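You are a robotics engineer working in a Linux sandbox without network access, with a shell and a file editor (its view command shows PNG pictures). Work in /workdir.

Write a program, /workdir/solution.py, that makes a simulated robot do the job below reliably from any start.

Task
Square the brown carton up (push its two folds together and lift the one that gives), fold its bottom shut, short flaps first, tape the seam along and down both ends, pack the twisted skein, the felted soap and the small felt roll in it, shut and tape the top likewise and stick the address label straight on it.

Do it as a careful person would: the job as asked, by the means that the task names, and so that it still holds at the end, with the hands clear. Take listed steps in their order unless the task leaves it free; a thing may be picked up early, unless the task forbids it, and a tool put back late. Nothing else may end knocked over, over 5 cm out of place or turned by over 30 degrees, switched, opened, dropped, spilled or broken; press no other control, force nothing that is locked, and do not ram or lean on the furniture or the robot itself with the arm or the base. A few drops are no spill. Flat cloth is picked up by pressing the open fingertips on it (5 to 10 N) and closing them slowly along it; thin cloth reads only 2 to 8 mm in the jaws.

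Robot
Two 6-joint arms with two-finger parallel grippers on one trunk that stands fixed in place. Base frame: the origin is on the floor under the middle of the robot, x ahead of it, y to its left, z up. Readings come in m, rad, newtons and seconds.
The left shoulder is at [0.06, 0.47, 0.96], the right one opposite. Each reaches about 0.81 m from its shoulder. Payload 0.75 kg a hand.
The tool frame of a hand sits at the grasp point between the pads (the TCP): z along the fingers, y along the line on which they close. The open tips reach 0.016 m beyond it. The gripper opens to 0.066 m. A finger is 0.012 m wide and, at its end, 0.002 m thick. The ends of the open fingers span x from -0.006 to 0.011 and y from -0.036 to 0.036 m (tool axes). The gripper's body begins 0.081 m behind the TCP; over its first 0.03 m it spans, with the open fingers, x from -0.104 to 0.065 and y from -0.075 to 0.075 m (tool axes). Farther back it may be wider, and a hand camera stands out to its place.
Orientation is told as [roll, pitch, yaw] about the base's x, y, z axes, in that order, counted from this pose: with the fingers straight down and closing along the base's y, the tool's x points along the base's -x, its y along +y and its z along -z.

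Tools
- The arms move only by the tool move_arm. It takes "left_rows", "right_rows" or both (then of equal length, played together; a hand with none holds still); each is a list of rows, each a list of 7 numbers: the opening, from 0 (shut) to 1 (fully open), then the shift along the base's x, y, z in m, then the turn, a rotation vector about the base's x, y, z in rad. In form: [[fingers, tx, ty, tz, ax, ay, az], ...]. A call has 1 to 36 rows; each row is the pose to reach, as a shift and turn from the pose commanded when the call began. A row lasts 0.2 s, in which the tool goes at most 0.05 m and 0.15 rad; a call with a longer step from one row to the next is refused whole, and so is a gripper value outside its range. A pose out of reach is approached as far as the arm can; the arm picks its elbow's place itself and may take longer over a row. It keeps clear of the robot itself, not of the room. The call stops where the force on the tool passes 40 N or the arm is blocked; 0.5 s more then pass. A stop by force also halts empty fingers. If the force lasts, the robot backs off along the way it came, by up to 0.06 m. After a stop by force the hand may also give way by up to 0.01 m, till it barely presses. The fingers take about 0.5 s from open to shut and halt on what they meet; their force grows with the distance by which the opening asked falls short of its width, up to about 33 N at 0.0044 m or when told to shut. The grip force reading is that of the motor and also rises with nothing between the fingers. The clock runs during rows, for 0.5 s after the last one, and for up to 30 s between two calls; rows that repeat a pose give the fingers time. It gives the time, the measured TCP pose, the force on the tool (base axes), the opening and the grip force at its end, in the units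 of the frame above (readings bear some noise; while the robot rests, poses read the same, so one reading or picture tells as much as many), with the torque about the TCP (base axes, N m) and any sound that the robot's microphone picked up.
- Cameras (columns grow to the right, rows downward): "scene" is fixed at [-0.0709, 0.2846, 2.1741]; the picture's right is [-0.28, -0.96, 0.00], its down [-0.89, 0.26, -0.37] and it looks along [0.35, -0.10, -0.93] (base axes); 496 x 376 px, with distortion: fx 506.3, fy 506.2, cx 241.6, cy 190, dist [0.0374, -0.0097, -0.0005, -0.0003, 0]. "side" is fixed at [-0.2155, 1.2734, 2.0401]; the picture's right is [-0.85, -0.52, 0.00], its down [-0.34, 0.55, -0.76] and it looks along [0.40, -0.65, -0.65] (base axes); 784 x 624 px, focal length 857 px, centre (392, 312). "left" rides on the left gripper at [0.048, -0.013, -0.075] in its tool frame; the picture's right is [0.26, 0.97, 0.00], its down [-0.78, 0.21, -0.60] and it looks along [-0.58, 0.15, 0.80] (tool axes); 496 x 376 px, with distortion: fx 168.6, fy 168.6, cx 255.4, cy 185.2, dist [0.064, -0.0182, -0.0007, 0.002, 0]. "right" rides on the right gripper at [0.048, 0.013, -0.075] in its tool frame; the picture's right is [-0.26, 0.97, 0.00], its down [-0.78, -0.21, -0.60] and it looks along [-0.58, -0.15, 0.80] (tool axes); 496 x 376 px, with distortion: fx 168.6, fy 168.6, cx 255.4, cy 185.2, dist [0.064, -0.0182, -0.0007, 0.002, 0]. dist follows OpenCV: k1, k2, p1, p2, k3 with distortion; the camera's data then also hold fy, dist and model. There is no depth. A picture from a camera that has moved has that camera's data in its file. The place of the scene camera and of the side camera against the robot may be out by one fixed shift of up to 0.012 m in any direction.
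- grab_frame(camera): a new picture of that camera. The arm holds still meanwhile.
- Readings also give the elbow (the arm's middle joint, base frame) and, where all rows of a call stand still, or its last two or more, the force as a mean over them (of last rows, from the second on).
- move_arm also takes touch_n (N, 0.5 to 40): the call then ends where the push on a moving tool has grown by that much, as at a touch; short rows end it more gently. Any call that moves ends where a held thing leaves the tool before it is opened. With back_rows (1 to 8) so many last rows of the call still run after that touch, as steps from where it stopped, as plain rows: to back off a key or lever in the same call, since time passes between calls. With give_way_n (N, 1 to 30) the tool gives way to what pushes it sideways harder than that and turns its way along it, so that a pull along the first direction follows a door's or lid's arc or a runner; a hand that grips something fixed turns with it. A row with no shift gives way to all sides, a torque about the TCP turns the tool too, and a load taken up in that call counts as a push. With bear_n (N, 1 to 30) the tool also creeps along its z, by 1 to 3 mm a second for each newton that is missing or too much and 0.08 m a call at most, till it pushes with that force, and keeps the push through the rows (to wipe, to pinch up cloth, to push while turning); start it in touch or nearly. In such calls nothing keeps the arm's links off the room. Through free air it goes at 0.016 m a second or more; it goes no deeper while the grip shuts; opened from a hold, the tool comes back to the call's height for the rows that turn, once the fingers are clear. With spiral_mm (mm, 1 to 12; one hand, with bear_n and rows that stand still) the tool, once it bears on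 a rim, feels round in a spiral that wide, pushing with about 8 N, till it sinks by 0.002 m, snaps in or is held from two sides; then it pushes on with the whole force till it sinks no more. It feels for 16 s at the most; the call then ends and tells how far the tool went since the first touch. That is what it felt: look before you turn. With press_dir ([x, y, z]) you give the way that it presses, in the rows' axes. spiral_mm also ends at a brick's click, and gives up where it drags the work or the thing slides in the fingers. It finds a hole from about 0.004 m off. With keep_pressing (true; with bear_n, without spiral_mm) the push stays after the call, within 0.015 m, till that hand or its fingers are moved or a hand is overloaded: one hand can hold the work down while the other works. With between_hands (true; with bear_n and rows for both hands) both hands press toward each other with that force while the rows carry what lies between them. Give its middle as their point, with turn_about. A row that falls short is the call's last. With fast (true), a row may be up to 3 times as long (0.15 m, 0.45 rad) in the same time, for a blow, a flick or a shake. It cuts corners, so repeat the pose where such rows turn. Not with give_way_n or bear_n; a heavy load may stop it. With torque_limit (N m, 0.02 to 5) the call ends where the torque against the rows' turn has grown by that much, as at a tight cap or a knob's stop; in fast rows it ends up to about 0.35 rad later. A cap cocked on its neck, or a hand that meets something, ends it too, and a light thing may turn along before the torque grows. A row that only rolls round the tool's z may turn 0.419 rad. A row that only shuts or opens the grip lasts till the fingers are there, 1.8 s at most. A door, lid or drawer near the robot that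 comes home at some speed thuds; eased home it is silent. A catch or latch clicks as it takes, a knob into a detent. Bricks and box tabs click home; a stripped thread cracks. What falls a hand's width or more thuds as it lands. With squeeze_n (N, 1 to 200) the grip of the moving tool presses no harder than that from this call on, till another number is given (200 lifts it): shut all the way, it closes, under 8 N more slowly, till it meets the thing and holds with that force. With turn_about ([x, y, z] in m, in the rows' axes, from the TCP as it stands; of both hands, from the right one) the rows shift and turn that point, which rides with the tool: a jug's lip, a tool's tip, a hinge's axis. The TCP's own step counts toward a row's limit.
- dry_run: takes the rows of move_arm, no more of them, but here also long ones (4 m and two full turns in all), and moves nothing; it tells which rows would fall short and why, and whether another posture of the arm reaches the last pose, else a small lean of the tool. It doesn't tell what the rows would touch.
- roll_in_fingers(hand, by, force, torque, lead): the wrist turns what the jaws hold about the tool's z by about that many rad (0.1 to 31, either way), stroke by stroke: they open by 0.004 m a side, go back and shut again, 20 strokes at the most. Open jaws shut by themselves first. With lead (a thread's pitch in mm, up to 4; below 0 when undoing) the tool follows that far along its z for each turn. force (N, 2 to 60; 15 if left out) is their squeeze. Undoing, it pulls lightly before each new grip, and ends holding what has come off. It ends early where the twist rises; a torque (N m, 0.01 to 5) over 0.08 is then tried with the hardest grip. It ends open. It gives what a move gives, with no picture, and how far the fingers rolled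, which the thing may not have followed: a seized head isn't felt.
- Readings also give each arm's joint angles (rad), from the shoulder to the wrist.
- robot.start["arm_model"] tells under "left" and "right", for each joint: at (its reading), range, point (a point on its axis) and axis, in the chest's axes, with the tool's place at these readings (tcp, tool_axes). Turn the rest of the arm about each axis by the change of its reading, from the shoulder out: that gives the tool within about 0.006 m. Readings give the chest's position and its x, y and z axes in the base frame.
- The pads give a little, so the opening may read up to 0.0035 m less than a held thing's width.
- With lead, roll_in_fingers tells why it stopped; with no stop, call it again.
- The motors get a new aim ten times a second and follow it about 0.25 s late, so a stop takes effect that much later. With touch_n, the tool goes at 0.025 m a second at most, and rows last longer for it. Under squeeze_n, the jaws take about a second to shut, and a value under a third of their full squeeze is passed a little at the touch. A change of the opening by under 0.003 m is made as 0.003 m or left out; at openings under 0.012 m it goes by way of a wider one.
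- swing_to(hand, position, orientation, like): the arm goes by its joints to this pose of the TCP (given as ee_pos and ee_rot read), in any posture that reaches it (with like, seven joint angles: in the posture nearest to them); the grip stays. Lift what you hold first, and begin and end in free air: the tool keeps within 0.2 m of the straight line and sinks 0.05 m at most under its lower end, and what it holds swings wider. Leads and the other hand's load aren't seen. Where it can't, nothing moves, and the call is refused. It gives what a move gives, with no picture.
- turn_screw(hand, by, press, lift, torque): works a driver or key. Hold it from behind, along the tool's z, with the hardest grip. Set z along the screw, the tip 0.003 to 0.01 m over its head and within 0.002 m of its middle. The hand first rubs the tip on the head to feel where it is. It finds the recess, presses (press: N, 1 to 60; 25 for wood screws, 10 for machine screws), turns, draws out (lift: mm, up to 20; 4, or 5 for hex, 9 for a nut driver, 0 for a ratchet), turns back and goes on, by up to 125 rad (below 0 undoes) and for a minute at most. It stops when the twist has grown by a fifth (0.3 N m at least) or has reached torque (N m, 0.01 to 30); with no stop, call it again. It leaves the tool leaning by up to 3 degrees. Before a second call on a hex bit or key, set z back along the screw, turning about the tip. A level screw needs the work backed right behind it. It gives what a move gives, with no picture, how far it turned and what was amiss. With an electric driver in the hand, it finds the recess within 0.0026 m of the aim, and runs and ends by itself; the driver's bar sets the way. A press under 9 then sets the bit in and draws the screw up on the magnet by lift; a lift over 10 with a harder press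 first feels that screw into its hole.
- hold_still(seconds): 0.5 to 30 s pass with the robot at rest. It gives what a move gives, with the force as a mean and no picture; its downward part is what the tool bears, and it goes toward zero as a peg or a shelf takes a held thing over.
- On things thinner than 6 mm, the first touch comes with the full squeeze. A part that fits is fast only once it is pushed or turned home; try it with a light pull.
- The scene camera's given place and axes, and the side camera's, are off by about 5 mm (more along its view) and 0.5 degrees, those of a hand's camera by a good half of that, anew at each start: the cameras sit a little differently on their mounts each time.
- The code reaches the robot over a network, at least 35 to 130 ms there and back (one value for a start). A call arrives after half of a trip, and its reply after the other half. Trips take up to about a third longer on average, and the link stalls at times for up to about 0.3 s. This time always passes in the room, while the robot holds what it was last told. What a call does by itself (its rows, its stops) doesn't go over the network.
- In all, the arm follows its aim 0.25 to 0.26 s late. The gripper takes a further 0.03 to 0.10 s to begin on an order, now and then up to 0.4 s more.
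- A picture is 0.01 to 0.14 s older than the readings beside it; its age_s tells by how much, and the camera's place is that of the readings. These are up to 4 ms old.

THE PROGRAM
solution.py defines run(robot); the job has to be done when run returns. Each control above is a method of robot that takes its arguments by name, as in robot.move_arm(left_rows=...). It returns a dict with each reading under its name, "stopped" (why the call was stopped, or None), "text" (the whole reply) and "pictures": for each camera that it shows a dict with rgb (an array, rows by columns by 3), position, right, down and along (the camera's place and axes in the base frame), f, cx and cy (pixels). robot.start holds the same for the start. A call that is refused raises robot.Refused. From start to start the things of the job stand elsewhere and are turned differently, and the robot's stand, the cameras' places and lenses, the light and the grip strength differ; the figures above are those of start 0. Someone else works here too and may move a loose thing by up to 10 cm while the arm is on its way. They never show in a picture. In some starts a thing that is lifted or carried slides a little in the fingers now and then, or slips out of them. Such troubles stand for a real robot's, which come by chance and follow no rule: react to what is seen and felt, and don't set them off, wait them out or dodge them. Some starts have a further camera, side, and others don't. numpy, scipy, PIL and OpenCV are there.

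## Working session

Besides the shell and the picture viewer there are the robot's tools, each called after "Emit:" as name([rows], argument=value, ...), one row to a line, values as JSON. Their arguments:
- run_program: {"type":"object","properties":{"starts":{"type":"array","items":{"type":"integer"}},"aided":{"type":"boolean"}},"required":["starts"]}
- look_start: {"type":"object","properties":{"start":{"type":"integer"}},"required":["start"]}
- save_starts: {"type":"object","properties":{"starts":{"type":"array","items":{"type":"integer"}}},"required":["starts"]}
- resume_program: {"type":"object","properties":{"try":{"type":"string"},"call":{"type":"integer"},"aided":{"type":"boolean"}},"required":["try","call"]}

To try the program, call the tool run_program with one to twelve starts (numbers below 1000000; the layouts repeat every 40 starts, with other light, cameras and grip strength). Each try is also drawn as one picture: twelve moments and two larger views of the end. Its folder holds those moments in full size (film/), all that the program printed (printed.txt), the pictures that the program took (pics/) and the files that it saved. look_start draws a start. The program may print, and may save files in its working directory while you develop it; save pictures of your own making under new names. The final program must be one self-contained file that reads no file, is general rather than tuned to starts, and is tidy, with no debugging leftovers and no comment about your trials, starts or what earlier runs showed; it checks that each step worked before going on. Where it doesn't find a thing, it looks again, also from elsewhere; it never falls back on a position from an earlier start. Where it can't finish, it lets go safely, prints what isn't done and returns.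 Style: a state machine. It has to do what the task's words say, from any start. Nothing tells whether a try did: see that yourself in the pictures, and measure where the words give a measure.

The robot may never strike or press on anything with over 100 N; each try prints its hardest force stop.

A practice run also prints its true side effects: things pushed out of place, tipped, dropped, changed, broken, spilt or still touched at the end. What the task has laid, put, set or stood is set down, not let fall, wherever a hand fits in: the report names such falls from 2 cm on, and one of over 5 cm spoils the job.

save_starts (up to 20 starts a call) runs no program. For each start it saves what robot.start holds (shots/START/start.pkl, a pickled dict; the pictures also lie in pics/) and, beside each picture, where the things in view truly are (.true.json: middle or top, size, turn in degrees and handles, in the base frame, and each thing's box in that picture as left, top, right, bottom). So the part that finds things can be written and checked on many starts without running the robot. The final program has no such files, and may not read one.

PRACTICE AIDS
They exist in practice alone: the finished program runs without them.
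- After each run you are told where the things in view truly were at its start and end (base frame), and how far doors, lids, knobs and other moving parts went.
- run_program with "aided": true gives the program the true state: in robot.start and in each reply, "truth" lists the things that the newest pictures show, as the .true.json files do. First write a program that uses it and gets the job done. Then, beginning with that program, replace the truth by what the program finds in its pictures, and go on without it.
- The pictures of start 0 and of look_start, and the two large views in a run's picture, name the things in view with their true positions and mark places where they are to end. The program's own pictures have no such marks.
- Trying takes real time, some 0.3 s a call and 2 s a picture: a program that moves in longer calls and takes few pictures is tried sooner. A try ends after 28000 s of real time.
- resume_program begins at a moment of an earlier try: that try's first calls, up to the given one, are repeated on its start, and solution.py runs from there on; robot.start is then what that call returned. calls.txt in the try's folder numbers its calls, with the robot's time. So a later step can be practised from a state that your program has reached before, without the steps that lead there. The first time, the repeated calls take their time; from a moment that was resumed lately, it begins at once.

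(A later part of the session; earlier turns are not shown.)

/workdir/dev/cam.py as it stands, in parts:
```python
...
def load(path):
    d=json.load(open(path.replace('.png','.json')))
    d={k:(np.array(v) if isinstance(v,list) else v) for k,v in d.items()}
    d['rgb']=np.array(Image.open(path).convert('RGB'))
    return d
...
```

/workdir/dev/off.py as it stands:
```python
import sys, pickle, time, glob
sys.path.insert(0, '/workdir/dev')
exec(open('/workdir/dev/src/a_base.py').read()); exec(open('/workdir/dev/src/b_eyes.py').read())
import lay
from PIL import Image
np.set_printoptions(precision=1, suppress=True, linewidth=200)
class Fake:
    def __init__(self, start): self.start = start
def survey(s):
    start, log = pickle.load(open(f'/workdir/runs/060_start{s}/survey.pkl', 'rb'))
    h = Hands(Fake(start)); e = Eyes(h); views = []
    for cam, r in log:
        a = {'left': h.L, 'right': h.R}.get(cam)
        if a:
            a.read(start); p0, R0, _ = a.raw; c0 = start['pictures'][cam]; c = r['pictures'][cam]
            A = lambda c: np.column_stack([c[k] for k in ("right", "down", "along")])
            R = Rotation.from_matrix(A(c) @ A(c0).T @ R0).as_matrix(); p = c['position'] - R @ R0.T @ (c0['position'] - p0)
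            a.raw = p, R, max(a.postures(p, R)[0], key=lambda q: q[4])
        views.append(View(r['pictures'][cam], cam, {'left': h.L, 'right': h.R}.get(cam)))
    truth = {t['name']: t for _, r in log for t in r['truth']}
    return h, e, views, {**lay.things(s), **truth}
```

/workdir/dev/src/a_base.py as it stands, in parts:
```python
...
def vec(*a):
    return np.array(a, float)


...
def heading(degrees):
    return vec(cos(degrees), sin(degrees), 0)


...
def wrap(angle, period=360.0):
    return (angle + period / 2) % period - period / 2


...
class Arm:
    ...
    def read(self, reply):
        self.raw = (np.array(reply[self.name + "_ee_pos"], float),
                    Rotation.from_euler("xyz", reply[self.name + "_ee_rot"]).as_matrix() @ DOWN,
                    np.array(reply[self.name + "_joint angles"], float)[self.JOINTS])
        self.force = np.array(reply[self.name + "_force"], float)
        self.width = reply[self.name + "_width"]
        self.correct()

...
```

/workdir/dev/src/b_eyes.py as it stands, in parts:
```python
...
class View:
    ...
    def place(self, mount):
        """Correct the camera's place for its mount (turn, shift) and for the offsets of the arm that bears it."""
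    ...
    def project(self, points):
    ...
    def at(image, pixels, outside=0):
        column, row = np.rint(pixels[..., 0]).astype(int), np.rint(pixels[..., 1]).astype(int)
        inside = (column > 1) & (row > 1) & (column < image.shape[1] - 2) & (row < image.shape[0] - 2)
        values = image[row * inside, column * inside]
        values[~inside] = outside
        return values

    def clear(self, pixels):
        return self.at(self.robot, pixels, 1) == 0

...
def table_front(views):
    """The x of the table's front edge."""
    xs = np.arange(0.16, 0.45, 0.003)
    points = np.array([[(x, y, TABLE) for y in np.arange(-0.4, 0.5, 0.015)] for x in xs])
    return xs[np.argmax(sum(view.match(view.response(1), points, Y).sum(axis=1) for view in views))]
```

View /workdir/tmp/a.png

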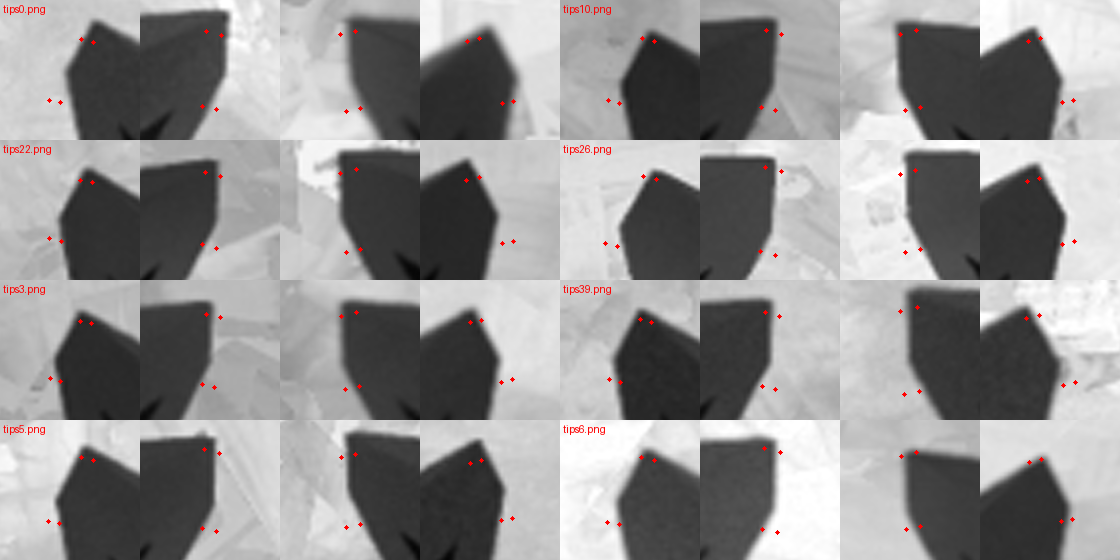

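```bash
cd /workdir/dev && cat >> off.py <<'E'
def calibrated(s):
    h, e, views, T = survey(s)
    h.L.offset, h.L.shift, h.R.offset, h.R.shift, e.mounts = pickle.load(open(f'/workdir/tmp/cal{s}.pkl', 'rb'))
    for v in views: v.place(e.mounts[v.camera])
    return h, e, views, T
E
cat > o3.py <<'E'
exec(open('/workdir/dev/off.py').read())
from collections import defaultdict
S = defaultdict(list)
for s in (0, 3, 5, 6, 10, 22, 26, 39):
    h, e, views, T = calibrated(s)
    def pts(name, us, vs=(0,), dz=0):
        t = T[name]; u = heading(t['yaw']); v = heading(t['yaw'] + 90)
        return np.array([np.array(t['centre']) + a * u + b * v + dz * Z for a in us for b in vs])
    P = dict(carton=pts('brown carton', np.arange(-0.08, 0.22, 0.02), (-0.08, -0.02, 0.02, 0.08), 0.005), skein=pts('twisted skein', (-0.05, -0.04, -0.03, 0.03, 0.04, 0.05)),
             soap=pts('felted soap', (-0.028, -0.022, 0.022, 0.028), (-0.005, 0.005), 0.005), roll=pts('small felt roll', (-0.05, -0.04, -0.03, 0.03, 0.04, 0.05)),
             handle=pts('teal tape gun', (-0.13, -0.11, -0.09, -0.07), (-0.018,)), hub=pts('teal tape gun', (0.025, 0.055), (-0.005, 0.02), 0.026), orange=pts('teal tape gun', (-0.004, 0.084), (0.0085,), 0.025),
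             label=pts('address label', (-0.034, 0.034), np.arange(-0.05, 0.05, 0.01)), table=pts('teal tape gun', np.arange(-0.15, 0.0, 0.02), (-0.06, 0.03), -0.029),
             panel=np.array([(table_front(views[:6]) + 0.5, y, 0.95) for y in (-0.2, -0.15, -0.1)]))
    for cam in ('left', 'right', 'scene'):
        C = {}
        for k, p in P.items():
            c = [v.at(v.rgb, u)[v.clear(u) | (k == 'panel')] for v in views if v.camera == cam for u in [v.project(p)]]
            c = np.vstack(c); C[k] = c[c.max(1) > 0]
        ref = np.median(C['carton'], 0); S['ref'].append(ref)
        g = vec(170, 130, 85) / ref
        for k, c in C.items():
            if len(c): S[k].append(np.r_[cv2.cvtColor((np.median(c, 0) * g / 255).astype(np.float32)[None, None], cv2.COLOR_RGB2HSV)[0, 0] * [1, 100, 255]])
for k, v in S.items():
    v = np.array(v)
    if k == 'soap': v[:, 0] = wrap(v[:, 0])
    print(k, np.percentile(v, [0, 10, 50, 90, 100], axis=0).T.round(0).astype(int).tolist())
E
python3 o3.py
```

```text
Traceback (most recent call last):
  File "/workdir/dev/o3.py", line 11, in <module>
    handle=pts('teal tape gun', (-0.13, -0.11, -0.09, -0.07), (-0.018,)), hub=pts('teal tape gun', (0.025, 0.055), (-0.005, 0.02), 0.026), orange=pts('teal tape gun', (-0.004, 0.084), (0.0085,), 0.025),
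           ~~~^^^^^^^^^^^^^^^^^^^^^^^^^^^^^^^^^^^^^^^^^^^^^^^^^^^^^^^^^^
  File "/workdir/dev/o3.py", line 7, in pts
    t = T[name]; u = heading(t['yaw']); v = heading(t['yaw'] + 90)
        ~^^^^^^
KeyError: 'teal tape gun'
```

```bash
cd /workdir; ls; ls dev dev/src; wc -l dev/src/*; cat dev/src/a_base.py
```

```text
dev
pics
runs
shots
solution.py
start0
tmp
dev:
ba.py
ba2.py
ba3.py
base.py
cam.py
dbg.py
draw.py
e1.py
e10.py
e11.py
e12.py
e13.py
e14.py
e15.py
e16.py
e17.py
e18.py
e19.py
e2.py
e20.py
e21.py
e22.py
e23.py
e24.py
e25.py
e26.py
e27.py
e28.py
e29.py
e3.py
e30.py
e31.py
e32.py
e33.py
e34.py
e35.py
e36.py
e37.py
e4.py
e5.py
e6.py
e7.py
e8.py
e9.py
edge.py
fitkp.py
fitkp2.py
gunlib.py
lay.py
lay2.py
lf.py
mont.py
o1.py
o2.py
o3.py
off.py
plog.py
reach1.py
reach2.py
reach3.py
src
steps1.py

dev/src:
a_base.py
b_eyes.py
t1.py
z_dbg.py
  433 dev/src/a_base.py
  272 dev/src/b_eyes.py
   16 dev/src/t1.py
   25 dev/src/z_dbg.py
  746 total
"""Squares, tapes, packs, shuts and labels a carton with two arms.

Lengths are in metres, forces in newtons and angles in degrees, except joint angles and rotation vectors (rad).
"""
import itertools
import math
import re

import cv2
import numpy as np
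from scipy.optimize import least_squares
from scipy.spatial.transform import Rotation

X, Y, Z = np.eye(3)
NONE = np.zeros(3)
DOWN = np.diag([-1.0, 1.0, -1.0])
TIP, JAWS = 0.016, 0.066
TABLE = 0.74
LONG, SHORT, HIGH, FLAP, BOARD = 0.21, 0.14, 0.101, 0.07, 0.0035


class Trouble(Exception):
    """A step cannot be finished."""


# ---------------------------------------------------------------- geometry

def vec(*a):
    return np.array(a, float)


def norm(v):
    return math.sqrt(np.dot(v, v))


def unit(v):
    return np.asarray(v, float) / norm(v)


def units(v):
    return v / (np.linalg.norm(v, axis=-1, keepdims=True) + 1e-12)


def sin(degrees):
    return math.sin(math.radians(degrees))


def cos(degrees):
    return math.cos(math.radians(degrees))


def ramp(x, x0, x1, y0, y1):
    return float(np.interp(x, [x0, x1], [y0, y1]))


def turn(rv):
    return cv2.Rodrigues(np.asarray(rv, float))[0]


def rot(axis, degrees):
    return turn(unit(axis) * math.radians(degrees))


def rotvec(R):
    return Rotation.from_matrix(R).as_rotvec()


def heading(degrees):
    return vec(cos(degrees), sin(degrees), 0)


def azimuth(v):
    return math.degrees(math.atan2(v[1], v[0]))


def wrap(angle, period=360.0):
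    return (angle + period / 2) % period - period / 2


def level(p, z=TABLE):
    return vec(p[0], p[1], z)


def lean(toward, tilt, roll=0.0):
    """Tool axes with the fingers tilted from straight down toward a heading, then rolled."""
    return rot(Z, toward) @ rot(Y, -tilt) @ DOWN @ rot(Z, roll)


def tip_at(point, R, grip=None, push=None):
    """A way point that puts the middle between the fingertips at a point."""
    return point - TIP * R[:, 2], R, grip, push


def block(middle, yaw, size):
    """An obstacle: middle, axes and half sizes."""
    return np.asarray(middle, float), rot(Z, yaw), np.asarray(size, float) / 2


def between(low, high):
    return block(np.add(low, high) / 2, 0, np.subtract(high, low))


def overlap(balls, blocks):
    """How deep any of the balls (rows of x, y, z, radius) lies in any of the blocks."""
    deepest = 0.0
    for middle, axes, half in blocks:
        out = np.abs((balls[:, :3] - middle) @ axes) - half
        gap = np.linalg.norm(np.maximum(out, 0), axis=1) + np.minimum(out.max(axis=1), 0) - balls[:, 3]
        deepest = max(deepest, -gap.min())
    return deepest


# ---------------------------------------------------------------- arms

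class Arm:
    """Kinematics, corrected readings and the running command of one arm."""

    JOINTS = [0, 1, 3, 4, 5, 6]
    FRICTION = vec(0.0018, 0.0104, 0.0068, 0.0039, 0.0031, 0.0031)
    SAG = vec(0.0, 0.0375, 0.0174, 0.006, 0.051, 0.0)
    GIVE = 1 / vec(70, 250, 230, 80, 150, 80)
    BODY = np.array([[0, y, -0.095, 0.02] for y in (-0.06, -0.03, 0, 0.03, 0.06)]
                    + [[0, 0, z, 0.042] for z in (-0.125, -0.16, -0.2)]
                    + [[0.05, 0, -0.088, 0.018], [-0.06, 0, -0.115, 0.028], [-0.095, 0, -0.112, 0.028]])

    def __init__(self, name, start):
        self.name, self.side = name, 1 if name == "left" else -1
        model, chest = start["arm_model"][name], np.array(start["chest position"])
        self.q0 = np.array(model["at"])[self.JOINTS]
        self.range = np.array(model["range"])[self.JOINTS]
        self.points = np.array(model["point"])[self.JOINTS] + chest
        self.axes = np.array([unit(model["axis"][k]) for k in self.JOINTS])
        self.p0 = np.array(model["tcp"]) + chest
        self.R0 = Rotation.from_matrix(np.array(model["tool_axes"]).T).as_matrix()
        tcp, _, points, axes = self.fk(np.zeros(6))
        self.shoulder, self.upper = points[1], points[2] - points[1]
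        self.fore, self.hand = norm(points[4] - points[2]), norm(tcp - points[4])
        self.signs = np.sign(axes.sum(axis=1))
        self.offset, self.shift = np.zeros(6), np.zeros(3)
        self.grip, self.drag, self.push, self.load = 1.0, np.zeros(6), NONE, np.zeros((0, 4))
        self.read(start)
        self.adopt()
        self.cmd = self.command(self.p, self.R, self.q)

    def read(self, reply):
        self.raw = (np.array(reply[self.name + "_ee_pos"], float),
                    Rotation.from_euler("xyz", reply[self.name + "_ee_rot"]).as_matrix() @ DOWN,
                    np.array(reply[self.name + "_joint angles"], float)[self.JOINTS])
        self.force = np.array(reply[self.name + "_force"], float)
        self.width = reply[self.name + "_width"]
        self.correct()

    def correct(self):
        """The true pose: the joints stand off their readings by fixed amounts."""
        p, R, q = self.raw
        self.q = q + self.offset
        (p0, R0), (p1, R1) = self.fk(q)[:2], self.fk(self.q)[:2]
        self.p, self.R = p + p1 - p0 + self.shift, R1 @ R0.T @ R

    def adopt(self):
        """Take the measured pose as the aim."""
        self.aim, self.aim_q = (self.p.copy(), self.R.copy()), self.q.copy()

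    @property
    def tip(self):
        return self.p + TIP * self.R[:, 2]

    def fk(self, q):
        R, t, points, axes = np.eye(3), NONE, np.empty((6, 3)), np.empty((6, 3))
        for k in range(6):
            points[k], axes[k] = R @ self.points[k] + t, R @ self.axes[k]
            R = R @ turn(self.axes[k] * (q[k] - self.q0[k]))
            t = points[k] - R @ self.points[k]
        return R @ self.p0 + t, R @ self.R0, points, axes

    def pose(self, q):
        p, R = self.fk(q)[:2]
        return p + self.shift, R

    def postures(self, p, R):
        """Both sets of joint angles that give this pose, and how far the wrist is beyond full stretch."""
        reach = p - self.shift - self.hand * R[:, 2] - self.shoulder
        upper, fore = norm(self.upper), self.fore
        beyond = norm(reach) - 0.993 * (upper + fore)
        span = norm(reach) - max(beyond, 0.0)
        bend = math.acos(max(-1.0, (span ** 2 - upper ** 2 - fore ** 2) / (2 * upper * fore)))
        slope = math.acos(reach[2] / norm(reach)) - math.atan2(fore * math.sin(bend), upper + fore * math.cos(bend))
        waist, crank = math.atan2(reach[1], reach[0]), math.atan2(self.upper[0], self.upper[2])
        M = turn(-Y * (slope + bend)) @ turn(-Z * waist) @ R
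        roll, spin = math.atan2(M[1, 2], M[0, 2]), math.atan2(M[2, 1], -M[2, 0])
        pitch = math.atan2(math.hypot(M[0, 2], M[1, 2]), M[2, 2])
        both = [vec(waist, slope - crank, bend + crank, roll + k * math.pi, pitch * (1 - 2 * k), spin + k * math.pi)
                for k in (0, 1)]
        return [wrap(q * self.signs, 2 * math.pi) for q in both], beyond

    def follow(self, p, R, near):
        """The posture nearest to a given one, whatever the joints' ranges."""
        both, beyond = self.postures(p, R)
        return near + min((wrap(q - near, 2 * math.pi) for q in both), key=norm), beyond

    def room(self, q):
        """How far each joint is from the end of its range."""
        return np.minimum(q - self.offset - self.range[:, 0], self.range[:, 1] - q + self.offset)

    def ik(self, p, R, near=None):
        """The posture for a pose, and by how much it fails to give it."""
        q, beyond = self.follow(p, R, self.aim_q if near is None else near)
        inside = np.clip(q, *(self.range.T + self.offset))
        return inside, max(beyond, 0.0) + 0.2 * norm(q - inside)

    def command(self, p, R, q):
        """The pose to ask for, so that the soft joints come to rest at p, R."""
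        at, axes_now, points, axes = self.fk(q)
        lever = np.cross(axes, at - 0.1 * axes_now[:, 2] - points) @ Z
        dq = self.drag + self.SAG * lever + self.GIVE * (np.cross(axes, at - points) @ self.push) - self.offset
        there, axes_there = self.fk(q + dq)[:2]
        return p - self.shift + there - at, axes_there @ axes_now.T @ R

    def row(self, p, R, gain):
        """Advance the aim to p, R and give the pose to ask for."""
        q, miss = self.ik(p, R)
        if miss > 0.002:
            p, R = self.pose(q)
        self.drag = np.clip(self.drag + gain * (q - self.aim_q), -self.FRICTION, self.FRICTION)
        self.aim, self.aim_q = (p, R), q
        return self.command(p, R, q)

    def learn(self, gain):
        """In free air, what the tool misses its aim by is put down to the command."""
        (p, R), (cp, cR) = self.aim, self.cmd
        self.cmd = cp + gain * (self.p - p), turn(gain * rotvec(self.R @ R.T)) @ cR

    def balls(self, p, R, grip=None):
        """The hand as balls; with an opening also its fingers and what they hold."""
        local = self.BODY
        if grip is not None:
            fingers = [[0.002, k * (grip * JAWS / 2 + y), z, r] for k in (1, -1)
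                       for y, z, r in ((0.002, 0.01, 0.007), (0.006, -0.012, 0.013), (0.012, -0.04, 0.022))]
            local = np.vstack([local, fingers, self.load])
        return np.column_stack([p + local[:, :3] @ R.T, local[:, 3]])

    def blocks(self):
        """The hand and forearm, where they are aimed, as obstacles for the other arm."""
        p, R = self.aim
        points = self.fk(self.aim_q)[2]
        spans = [((-0.02, -0.077, -0.115), (0.02, 0.077, -0.076)), ((-0.12, -0.025, -0.14), (0.066, 0.025, -0.08)),
                 ((-0.04, -0.04, -0.24), (0.04, 0.04, -0.1)),
                 ((-0.02, -0.02 - self.grip * JAWS / 2, -0.08), (0.025, 0.02 + self.grip * JAWS / 2, -0.02))]
        hand = [(p + R @ np.add(low, high) / 2, R, np.subtract(high, low) / 2) for low, high in spans]
        return hand + [block(points[4] + (points[2] - points[4]) * k, 0, [0.07] * 3) for k in (0.2, 0.4, 0.6)]

    def rate(self, poses):
        """What it costs to lead the tool through these poses, and the best posture to begin in."""
        rated = []
        for first in self.postures(*poses[0][:2])[0]:
            q, worst, moved = first, 0.0, 0.3 * norm(first - self.aim_q)
            for p, R, *_ in poses:
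                last, (q, beyond) = q, self.follow(p, R, q)
                tight = np.maximum(0.0, 0.2 - self.room(q))
                worst = max(worst, 100 * max(0.0, beyond) + 20 * max(0.0, beyond + 0.03) + 20 * np.dot(tight, tight)
                            + 3 * max(0.0, 0.25 - abs(q[4])))
                moved += abs(q[3] - last[3])
            rated.append((worst + 0.1 * moved, first))
        return min(rated, key=lambda r: r[0])


class Hands:
    """Moves one arm or both through way points, each (position, axes, opening, push); None keeps a part."""

    PACE = vec(16, 16, 14, 9, 10, 9)

    def __init__(self, robot):
        self.robot, self.heard = robot, []
        self.L, self.R = Arm("left", robot.start), Arm("right", robot.start)
        self.solid = {"table": [between((0.15, -1, 0), (1, 1, TABLE))],
                      "stand": [between((-0.5, -0.7, 0), (0.2, 0.7, 0.833))]}

    def other(self, arm):
        return self.R if arm is self.L else self.L

    @staticmethod
    def fill(ways, now, step, swing):
        """Cut the ways into rows of equal number."""
        rows = {arm: [] for arm in ways}
        for i in range(max(map(len, ways.values()))):
            goal = {}
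            for arm, way in ways.items():
                given = (*way[min(i, len(way) - 1)], None, None, None)
                goal[arm] = tuple(old if new is None else new for old, new in zip(now[arm], given))
            turns = {arm: rotvec(goal[arm][1] @ now[arm][1].T) for arm in ways}
            n = max(max(norm(goal[arm][0] - now[arm][0]) / step, norm(turns[arm]) / swing,
                        norm(goal[arm][3] - now[arm][3]) / 2.5) for arm in ways)
            n = max(1, math.ceil(n - 1e-6))
            for arm in ways:
                (p, R, _, push), (target, _, grip, pushed) = now[arm], goal[arm]
                rows[arm] += [(p + (target - p) * k, turn(turns[arm] * k) @ R, grip, push + (pushed - push) * k)
                              for k in np.arange(1, n + 1) / n]
            now = goal
        return rows

    def go(self, ways, step=0.03, swing=0.11, free=False, gain=5.0, **options):
        """Returns why the motion was stopped, or None. free: the hands end in free air."""
        ways = {arm: [way] if isinstance(way, tuple) else list(way) for arm, way in ways.items()}
        rows = self.fill(ways, {arm: (*arm.aim, arm.grip, arm.push) for arm in ways}, step, swing)
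        for first in range(0, len(next(iter(rows.values()))), 36):
            asked, lists = {}, {}
            for arm in ways:
                asked[arm], lists[arm.name + "_rows"] = [arm.cmd], []
                for p, axes, arm.grip, arm.push in rows[arm][first:first + 36]:
                    (cp, cR), (lp, lR) = arm.row(p, axes, gain), asked[arm][-1]
                    shift, rv = cp - lp, rotvec(cR @ lR.T)
                    cp = lp + shift / max(1.0, norm(shift) / 0.049)
                    cR = turn(rv / max(1.0, norm(rv) / 0.147)) @ lR
                    asked[arm].append((cp, cR))
                    row = (arm.grip, *(cp - arm.cmd[0]), *rotvec(cR @ arm.cmd[1].T))
                    lists[arm.name + "_rows"].append([float(v) for v in row])
            reply = self.robot.move_arm(**lists, **options)
            self.note(reply)
            for arm in ways:
                arm.cmd = asked[arm][-1]
            if reply["stopped"]:
                self.after_stop(asked, reply["stopped"])
                return reply["stopped"]
        if free:
            for arm in ways:
                arm.learn(0.5)
        return None

    def note(self, reply):
        self.L.read(reply)
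        self.R.read(reply)
        self.heard += [line for line in reply["text"].split("\n") if line.startswith("heard")]

    @staticmethod
    def after_stop(asked, why):
        """A stop leaves the command at the measured pose, or on the row's line as far along as the tool got."""
        found = re.search(r"row (\d+)", why)
        for arm, poses in asked.items():
            k = min(int(found.group(1)), len(poses) - 1) if found else len(poses) - 1
            (p0, _), (p1, R1) = poses[k - 1], poses[k]
            along = unit(p1 - p0) if norm(p1 - p0) > 1e-5 else NONE
            arm.cmd = p0 + along * np.clip(np.dot(arm.raw[0] - p0, along), 0.0, norm(p1 - p0)), R1
            if "measured one" in why:
                arm.cmd = arm.raw[:2]
            arm.push = NONE
            arm.adopt()

    def jaws(self, arms, grip, push=None):
        """Open or shut the fingers where they stand."""
        for _ in range(2):
            if not self.go({arm: [(None, None, grip, push)] * 4 for arm in arms}):
                break

    def settle(self, *arms, within=0.0015):
        """Correct hands that are in free air till they rest at their aims."""
        for _ in range(3):
            off = [arm for arm in arms if norm(arm.p - arm.aim[0]) + 0.05 * norm(rotvec(arm.R @ arm.aim[1].T)) > within]
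            if not off:
                return
            for arm in off:
                arm.learn(0.9)
                arm.aim_q = arm.ik(arm.p, arm.R)[0]
            self.go({arm: arm.aim for arm in off}, gain=12.0)

    def obstacles(self, arm, ignore=()):
        found = [] if "hand" in ignore else self.other(arm).blocks()
        return found + [b for name, blocks in self.solid.items() if name not in ignore for b in blocks]

    def rate(self, arm, way, ignore=()):
        """What a way costs in reach, joint room and overlap of the hand's body with things."""
        poses = self.fill({arm: way}, {arm: (*way[0][:2], arm.grip, NONE)}, 0.06, 0.45)[arm]
        cost, first = arm.rate(poses)
        balls = np.vstack([arm.balls(p, R) for p, R, *_ in poses])
        return cost + 80 * overlap(balls, self.obstacles(arm, ignore)), first

    def choose(self, arm, options, way_for, ignore=()):
        """Of options (dislike, arguments for way_for), the arguments of the cheapest way, its posture and its cost."""
        best = None
        for dislike, *arguments in sorted(options, key=lambda o: o[0]):
            if best and dislike >= best[2]:
                break
            cost, first = self.rate(arm, way_for(*arguments), ignore)
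            if not best or dislike + cost < best[2]:
                best = arguments, first, dislike + cost
        return best

    def enter(self, arm, options, way_for, ignore=()):
        """Travel to the first point of the cheapest way and give its arguments."""
        arguments, first, _ = self.choose(arm, options, way_for, ignore)
        self.travel({arm: way_for(*arguments)[0]}, {arm: first})
        return arguments

    def route(self, arm, goal, q, grip):
        """Postures that lead to q with least overlap: directly, over higher points or by the arm's own side."""
        blocks, widest = self.obstacles(arm), max(grip, arm.grip)

        def moved(pose, near, up, back):
            return arm.ik(pose[0] + up * Z + back * unit(level(arm.shoulder - pose[0], 0)), pose[1], near)[0]

        def steps(stops, pace):
            out = []
            for a, b in zip([arm.aim_q] + stops, stops):
                n = max(1, math.ceil(np.abs((b - a) * pace).max()))
                out += [a + (b - a) * k / n for k in range(1, n + 1)]
            return out

        def cost(stops):
            balls = np.vstack([arm.balls(*arm.pose(s), widest) for s in steps(stops, self.PACE * 0.7)])
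            return overlap(balls + vec(0, 0, 0, 0.008), blocks)

        lifts = ((0.08, 0.0), (0.16, 0.06))
        starts = [[]] + [[moved(arm.aim, arm.aim_q, *lift)] for lift in lifts]
        ends = [[]] + [[moved(goal, q, *lift)] for lift in lifts]
        aside = np.r_[arm.ik(vec(0.3, 0.36 * arm.side, 1.1), lean(0, 20))[0][:3], (arm.aim_q + q)[3:] / 2]
        routes = [a + middle + b + [q] for middle in ([], [aside]) for a in starts for b in ends]
        floor = max(overlap(arm.balls(*pose[:2], widest) + vec(0, 0, 0, 0.008), blocks) for pose in (arm.aim, goal))
        best = None
        for stops in sorted(routes, key=lambda stops: len(steps(stops, self.PACE))):
            depth = cost(stops)
            if not best or depth < best[0] - 0.002:
                best = depth, stops
            if depth <= floor + 0.001:
                break
        return steps(best[1], self.PACE)

    def travel(self, goals, postures=None):
        """Go by the joints to way points in free air."""
        ways = {}
        for arm, goal in goals.items():
            p, R, grip, push = (*goal, None, None)[:4]
            q = arm.ik(p, R, (postures or {}).get(arm, arm.rate([goal])[1]))[0]
            ways[arm] = [(*arm.pose(s), grip, push) for s in self.route(arm, goal, q, arm.grip if grip is None else grip)]
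        return self.go(ways, step=0.045, swing=0.14, free=True)
```

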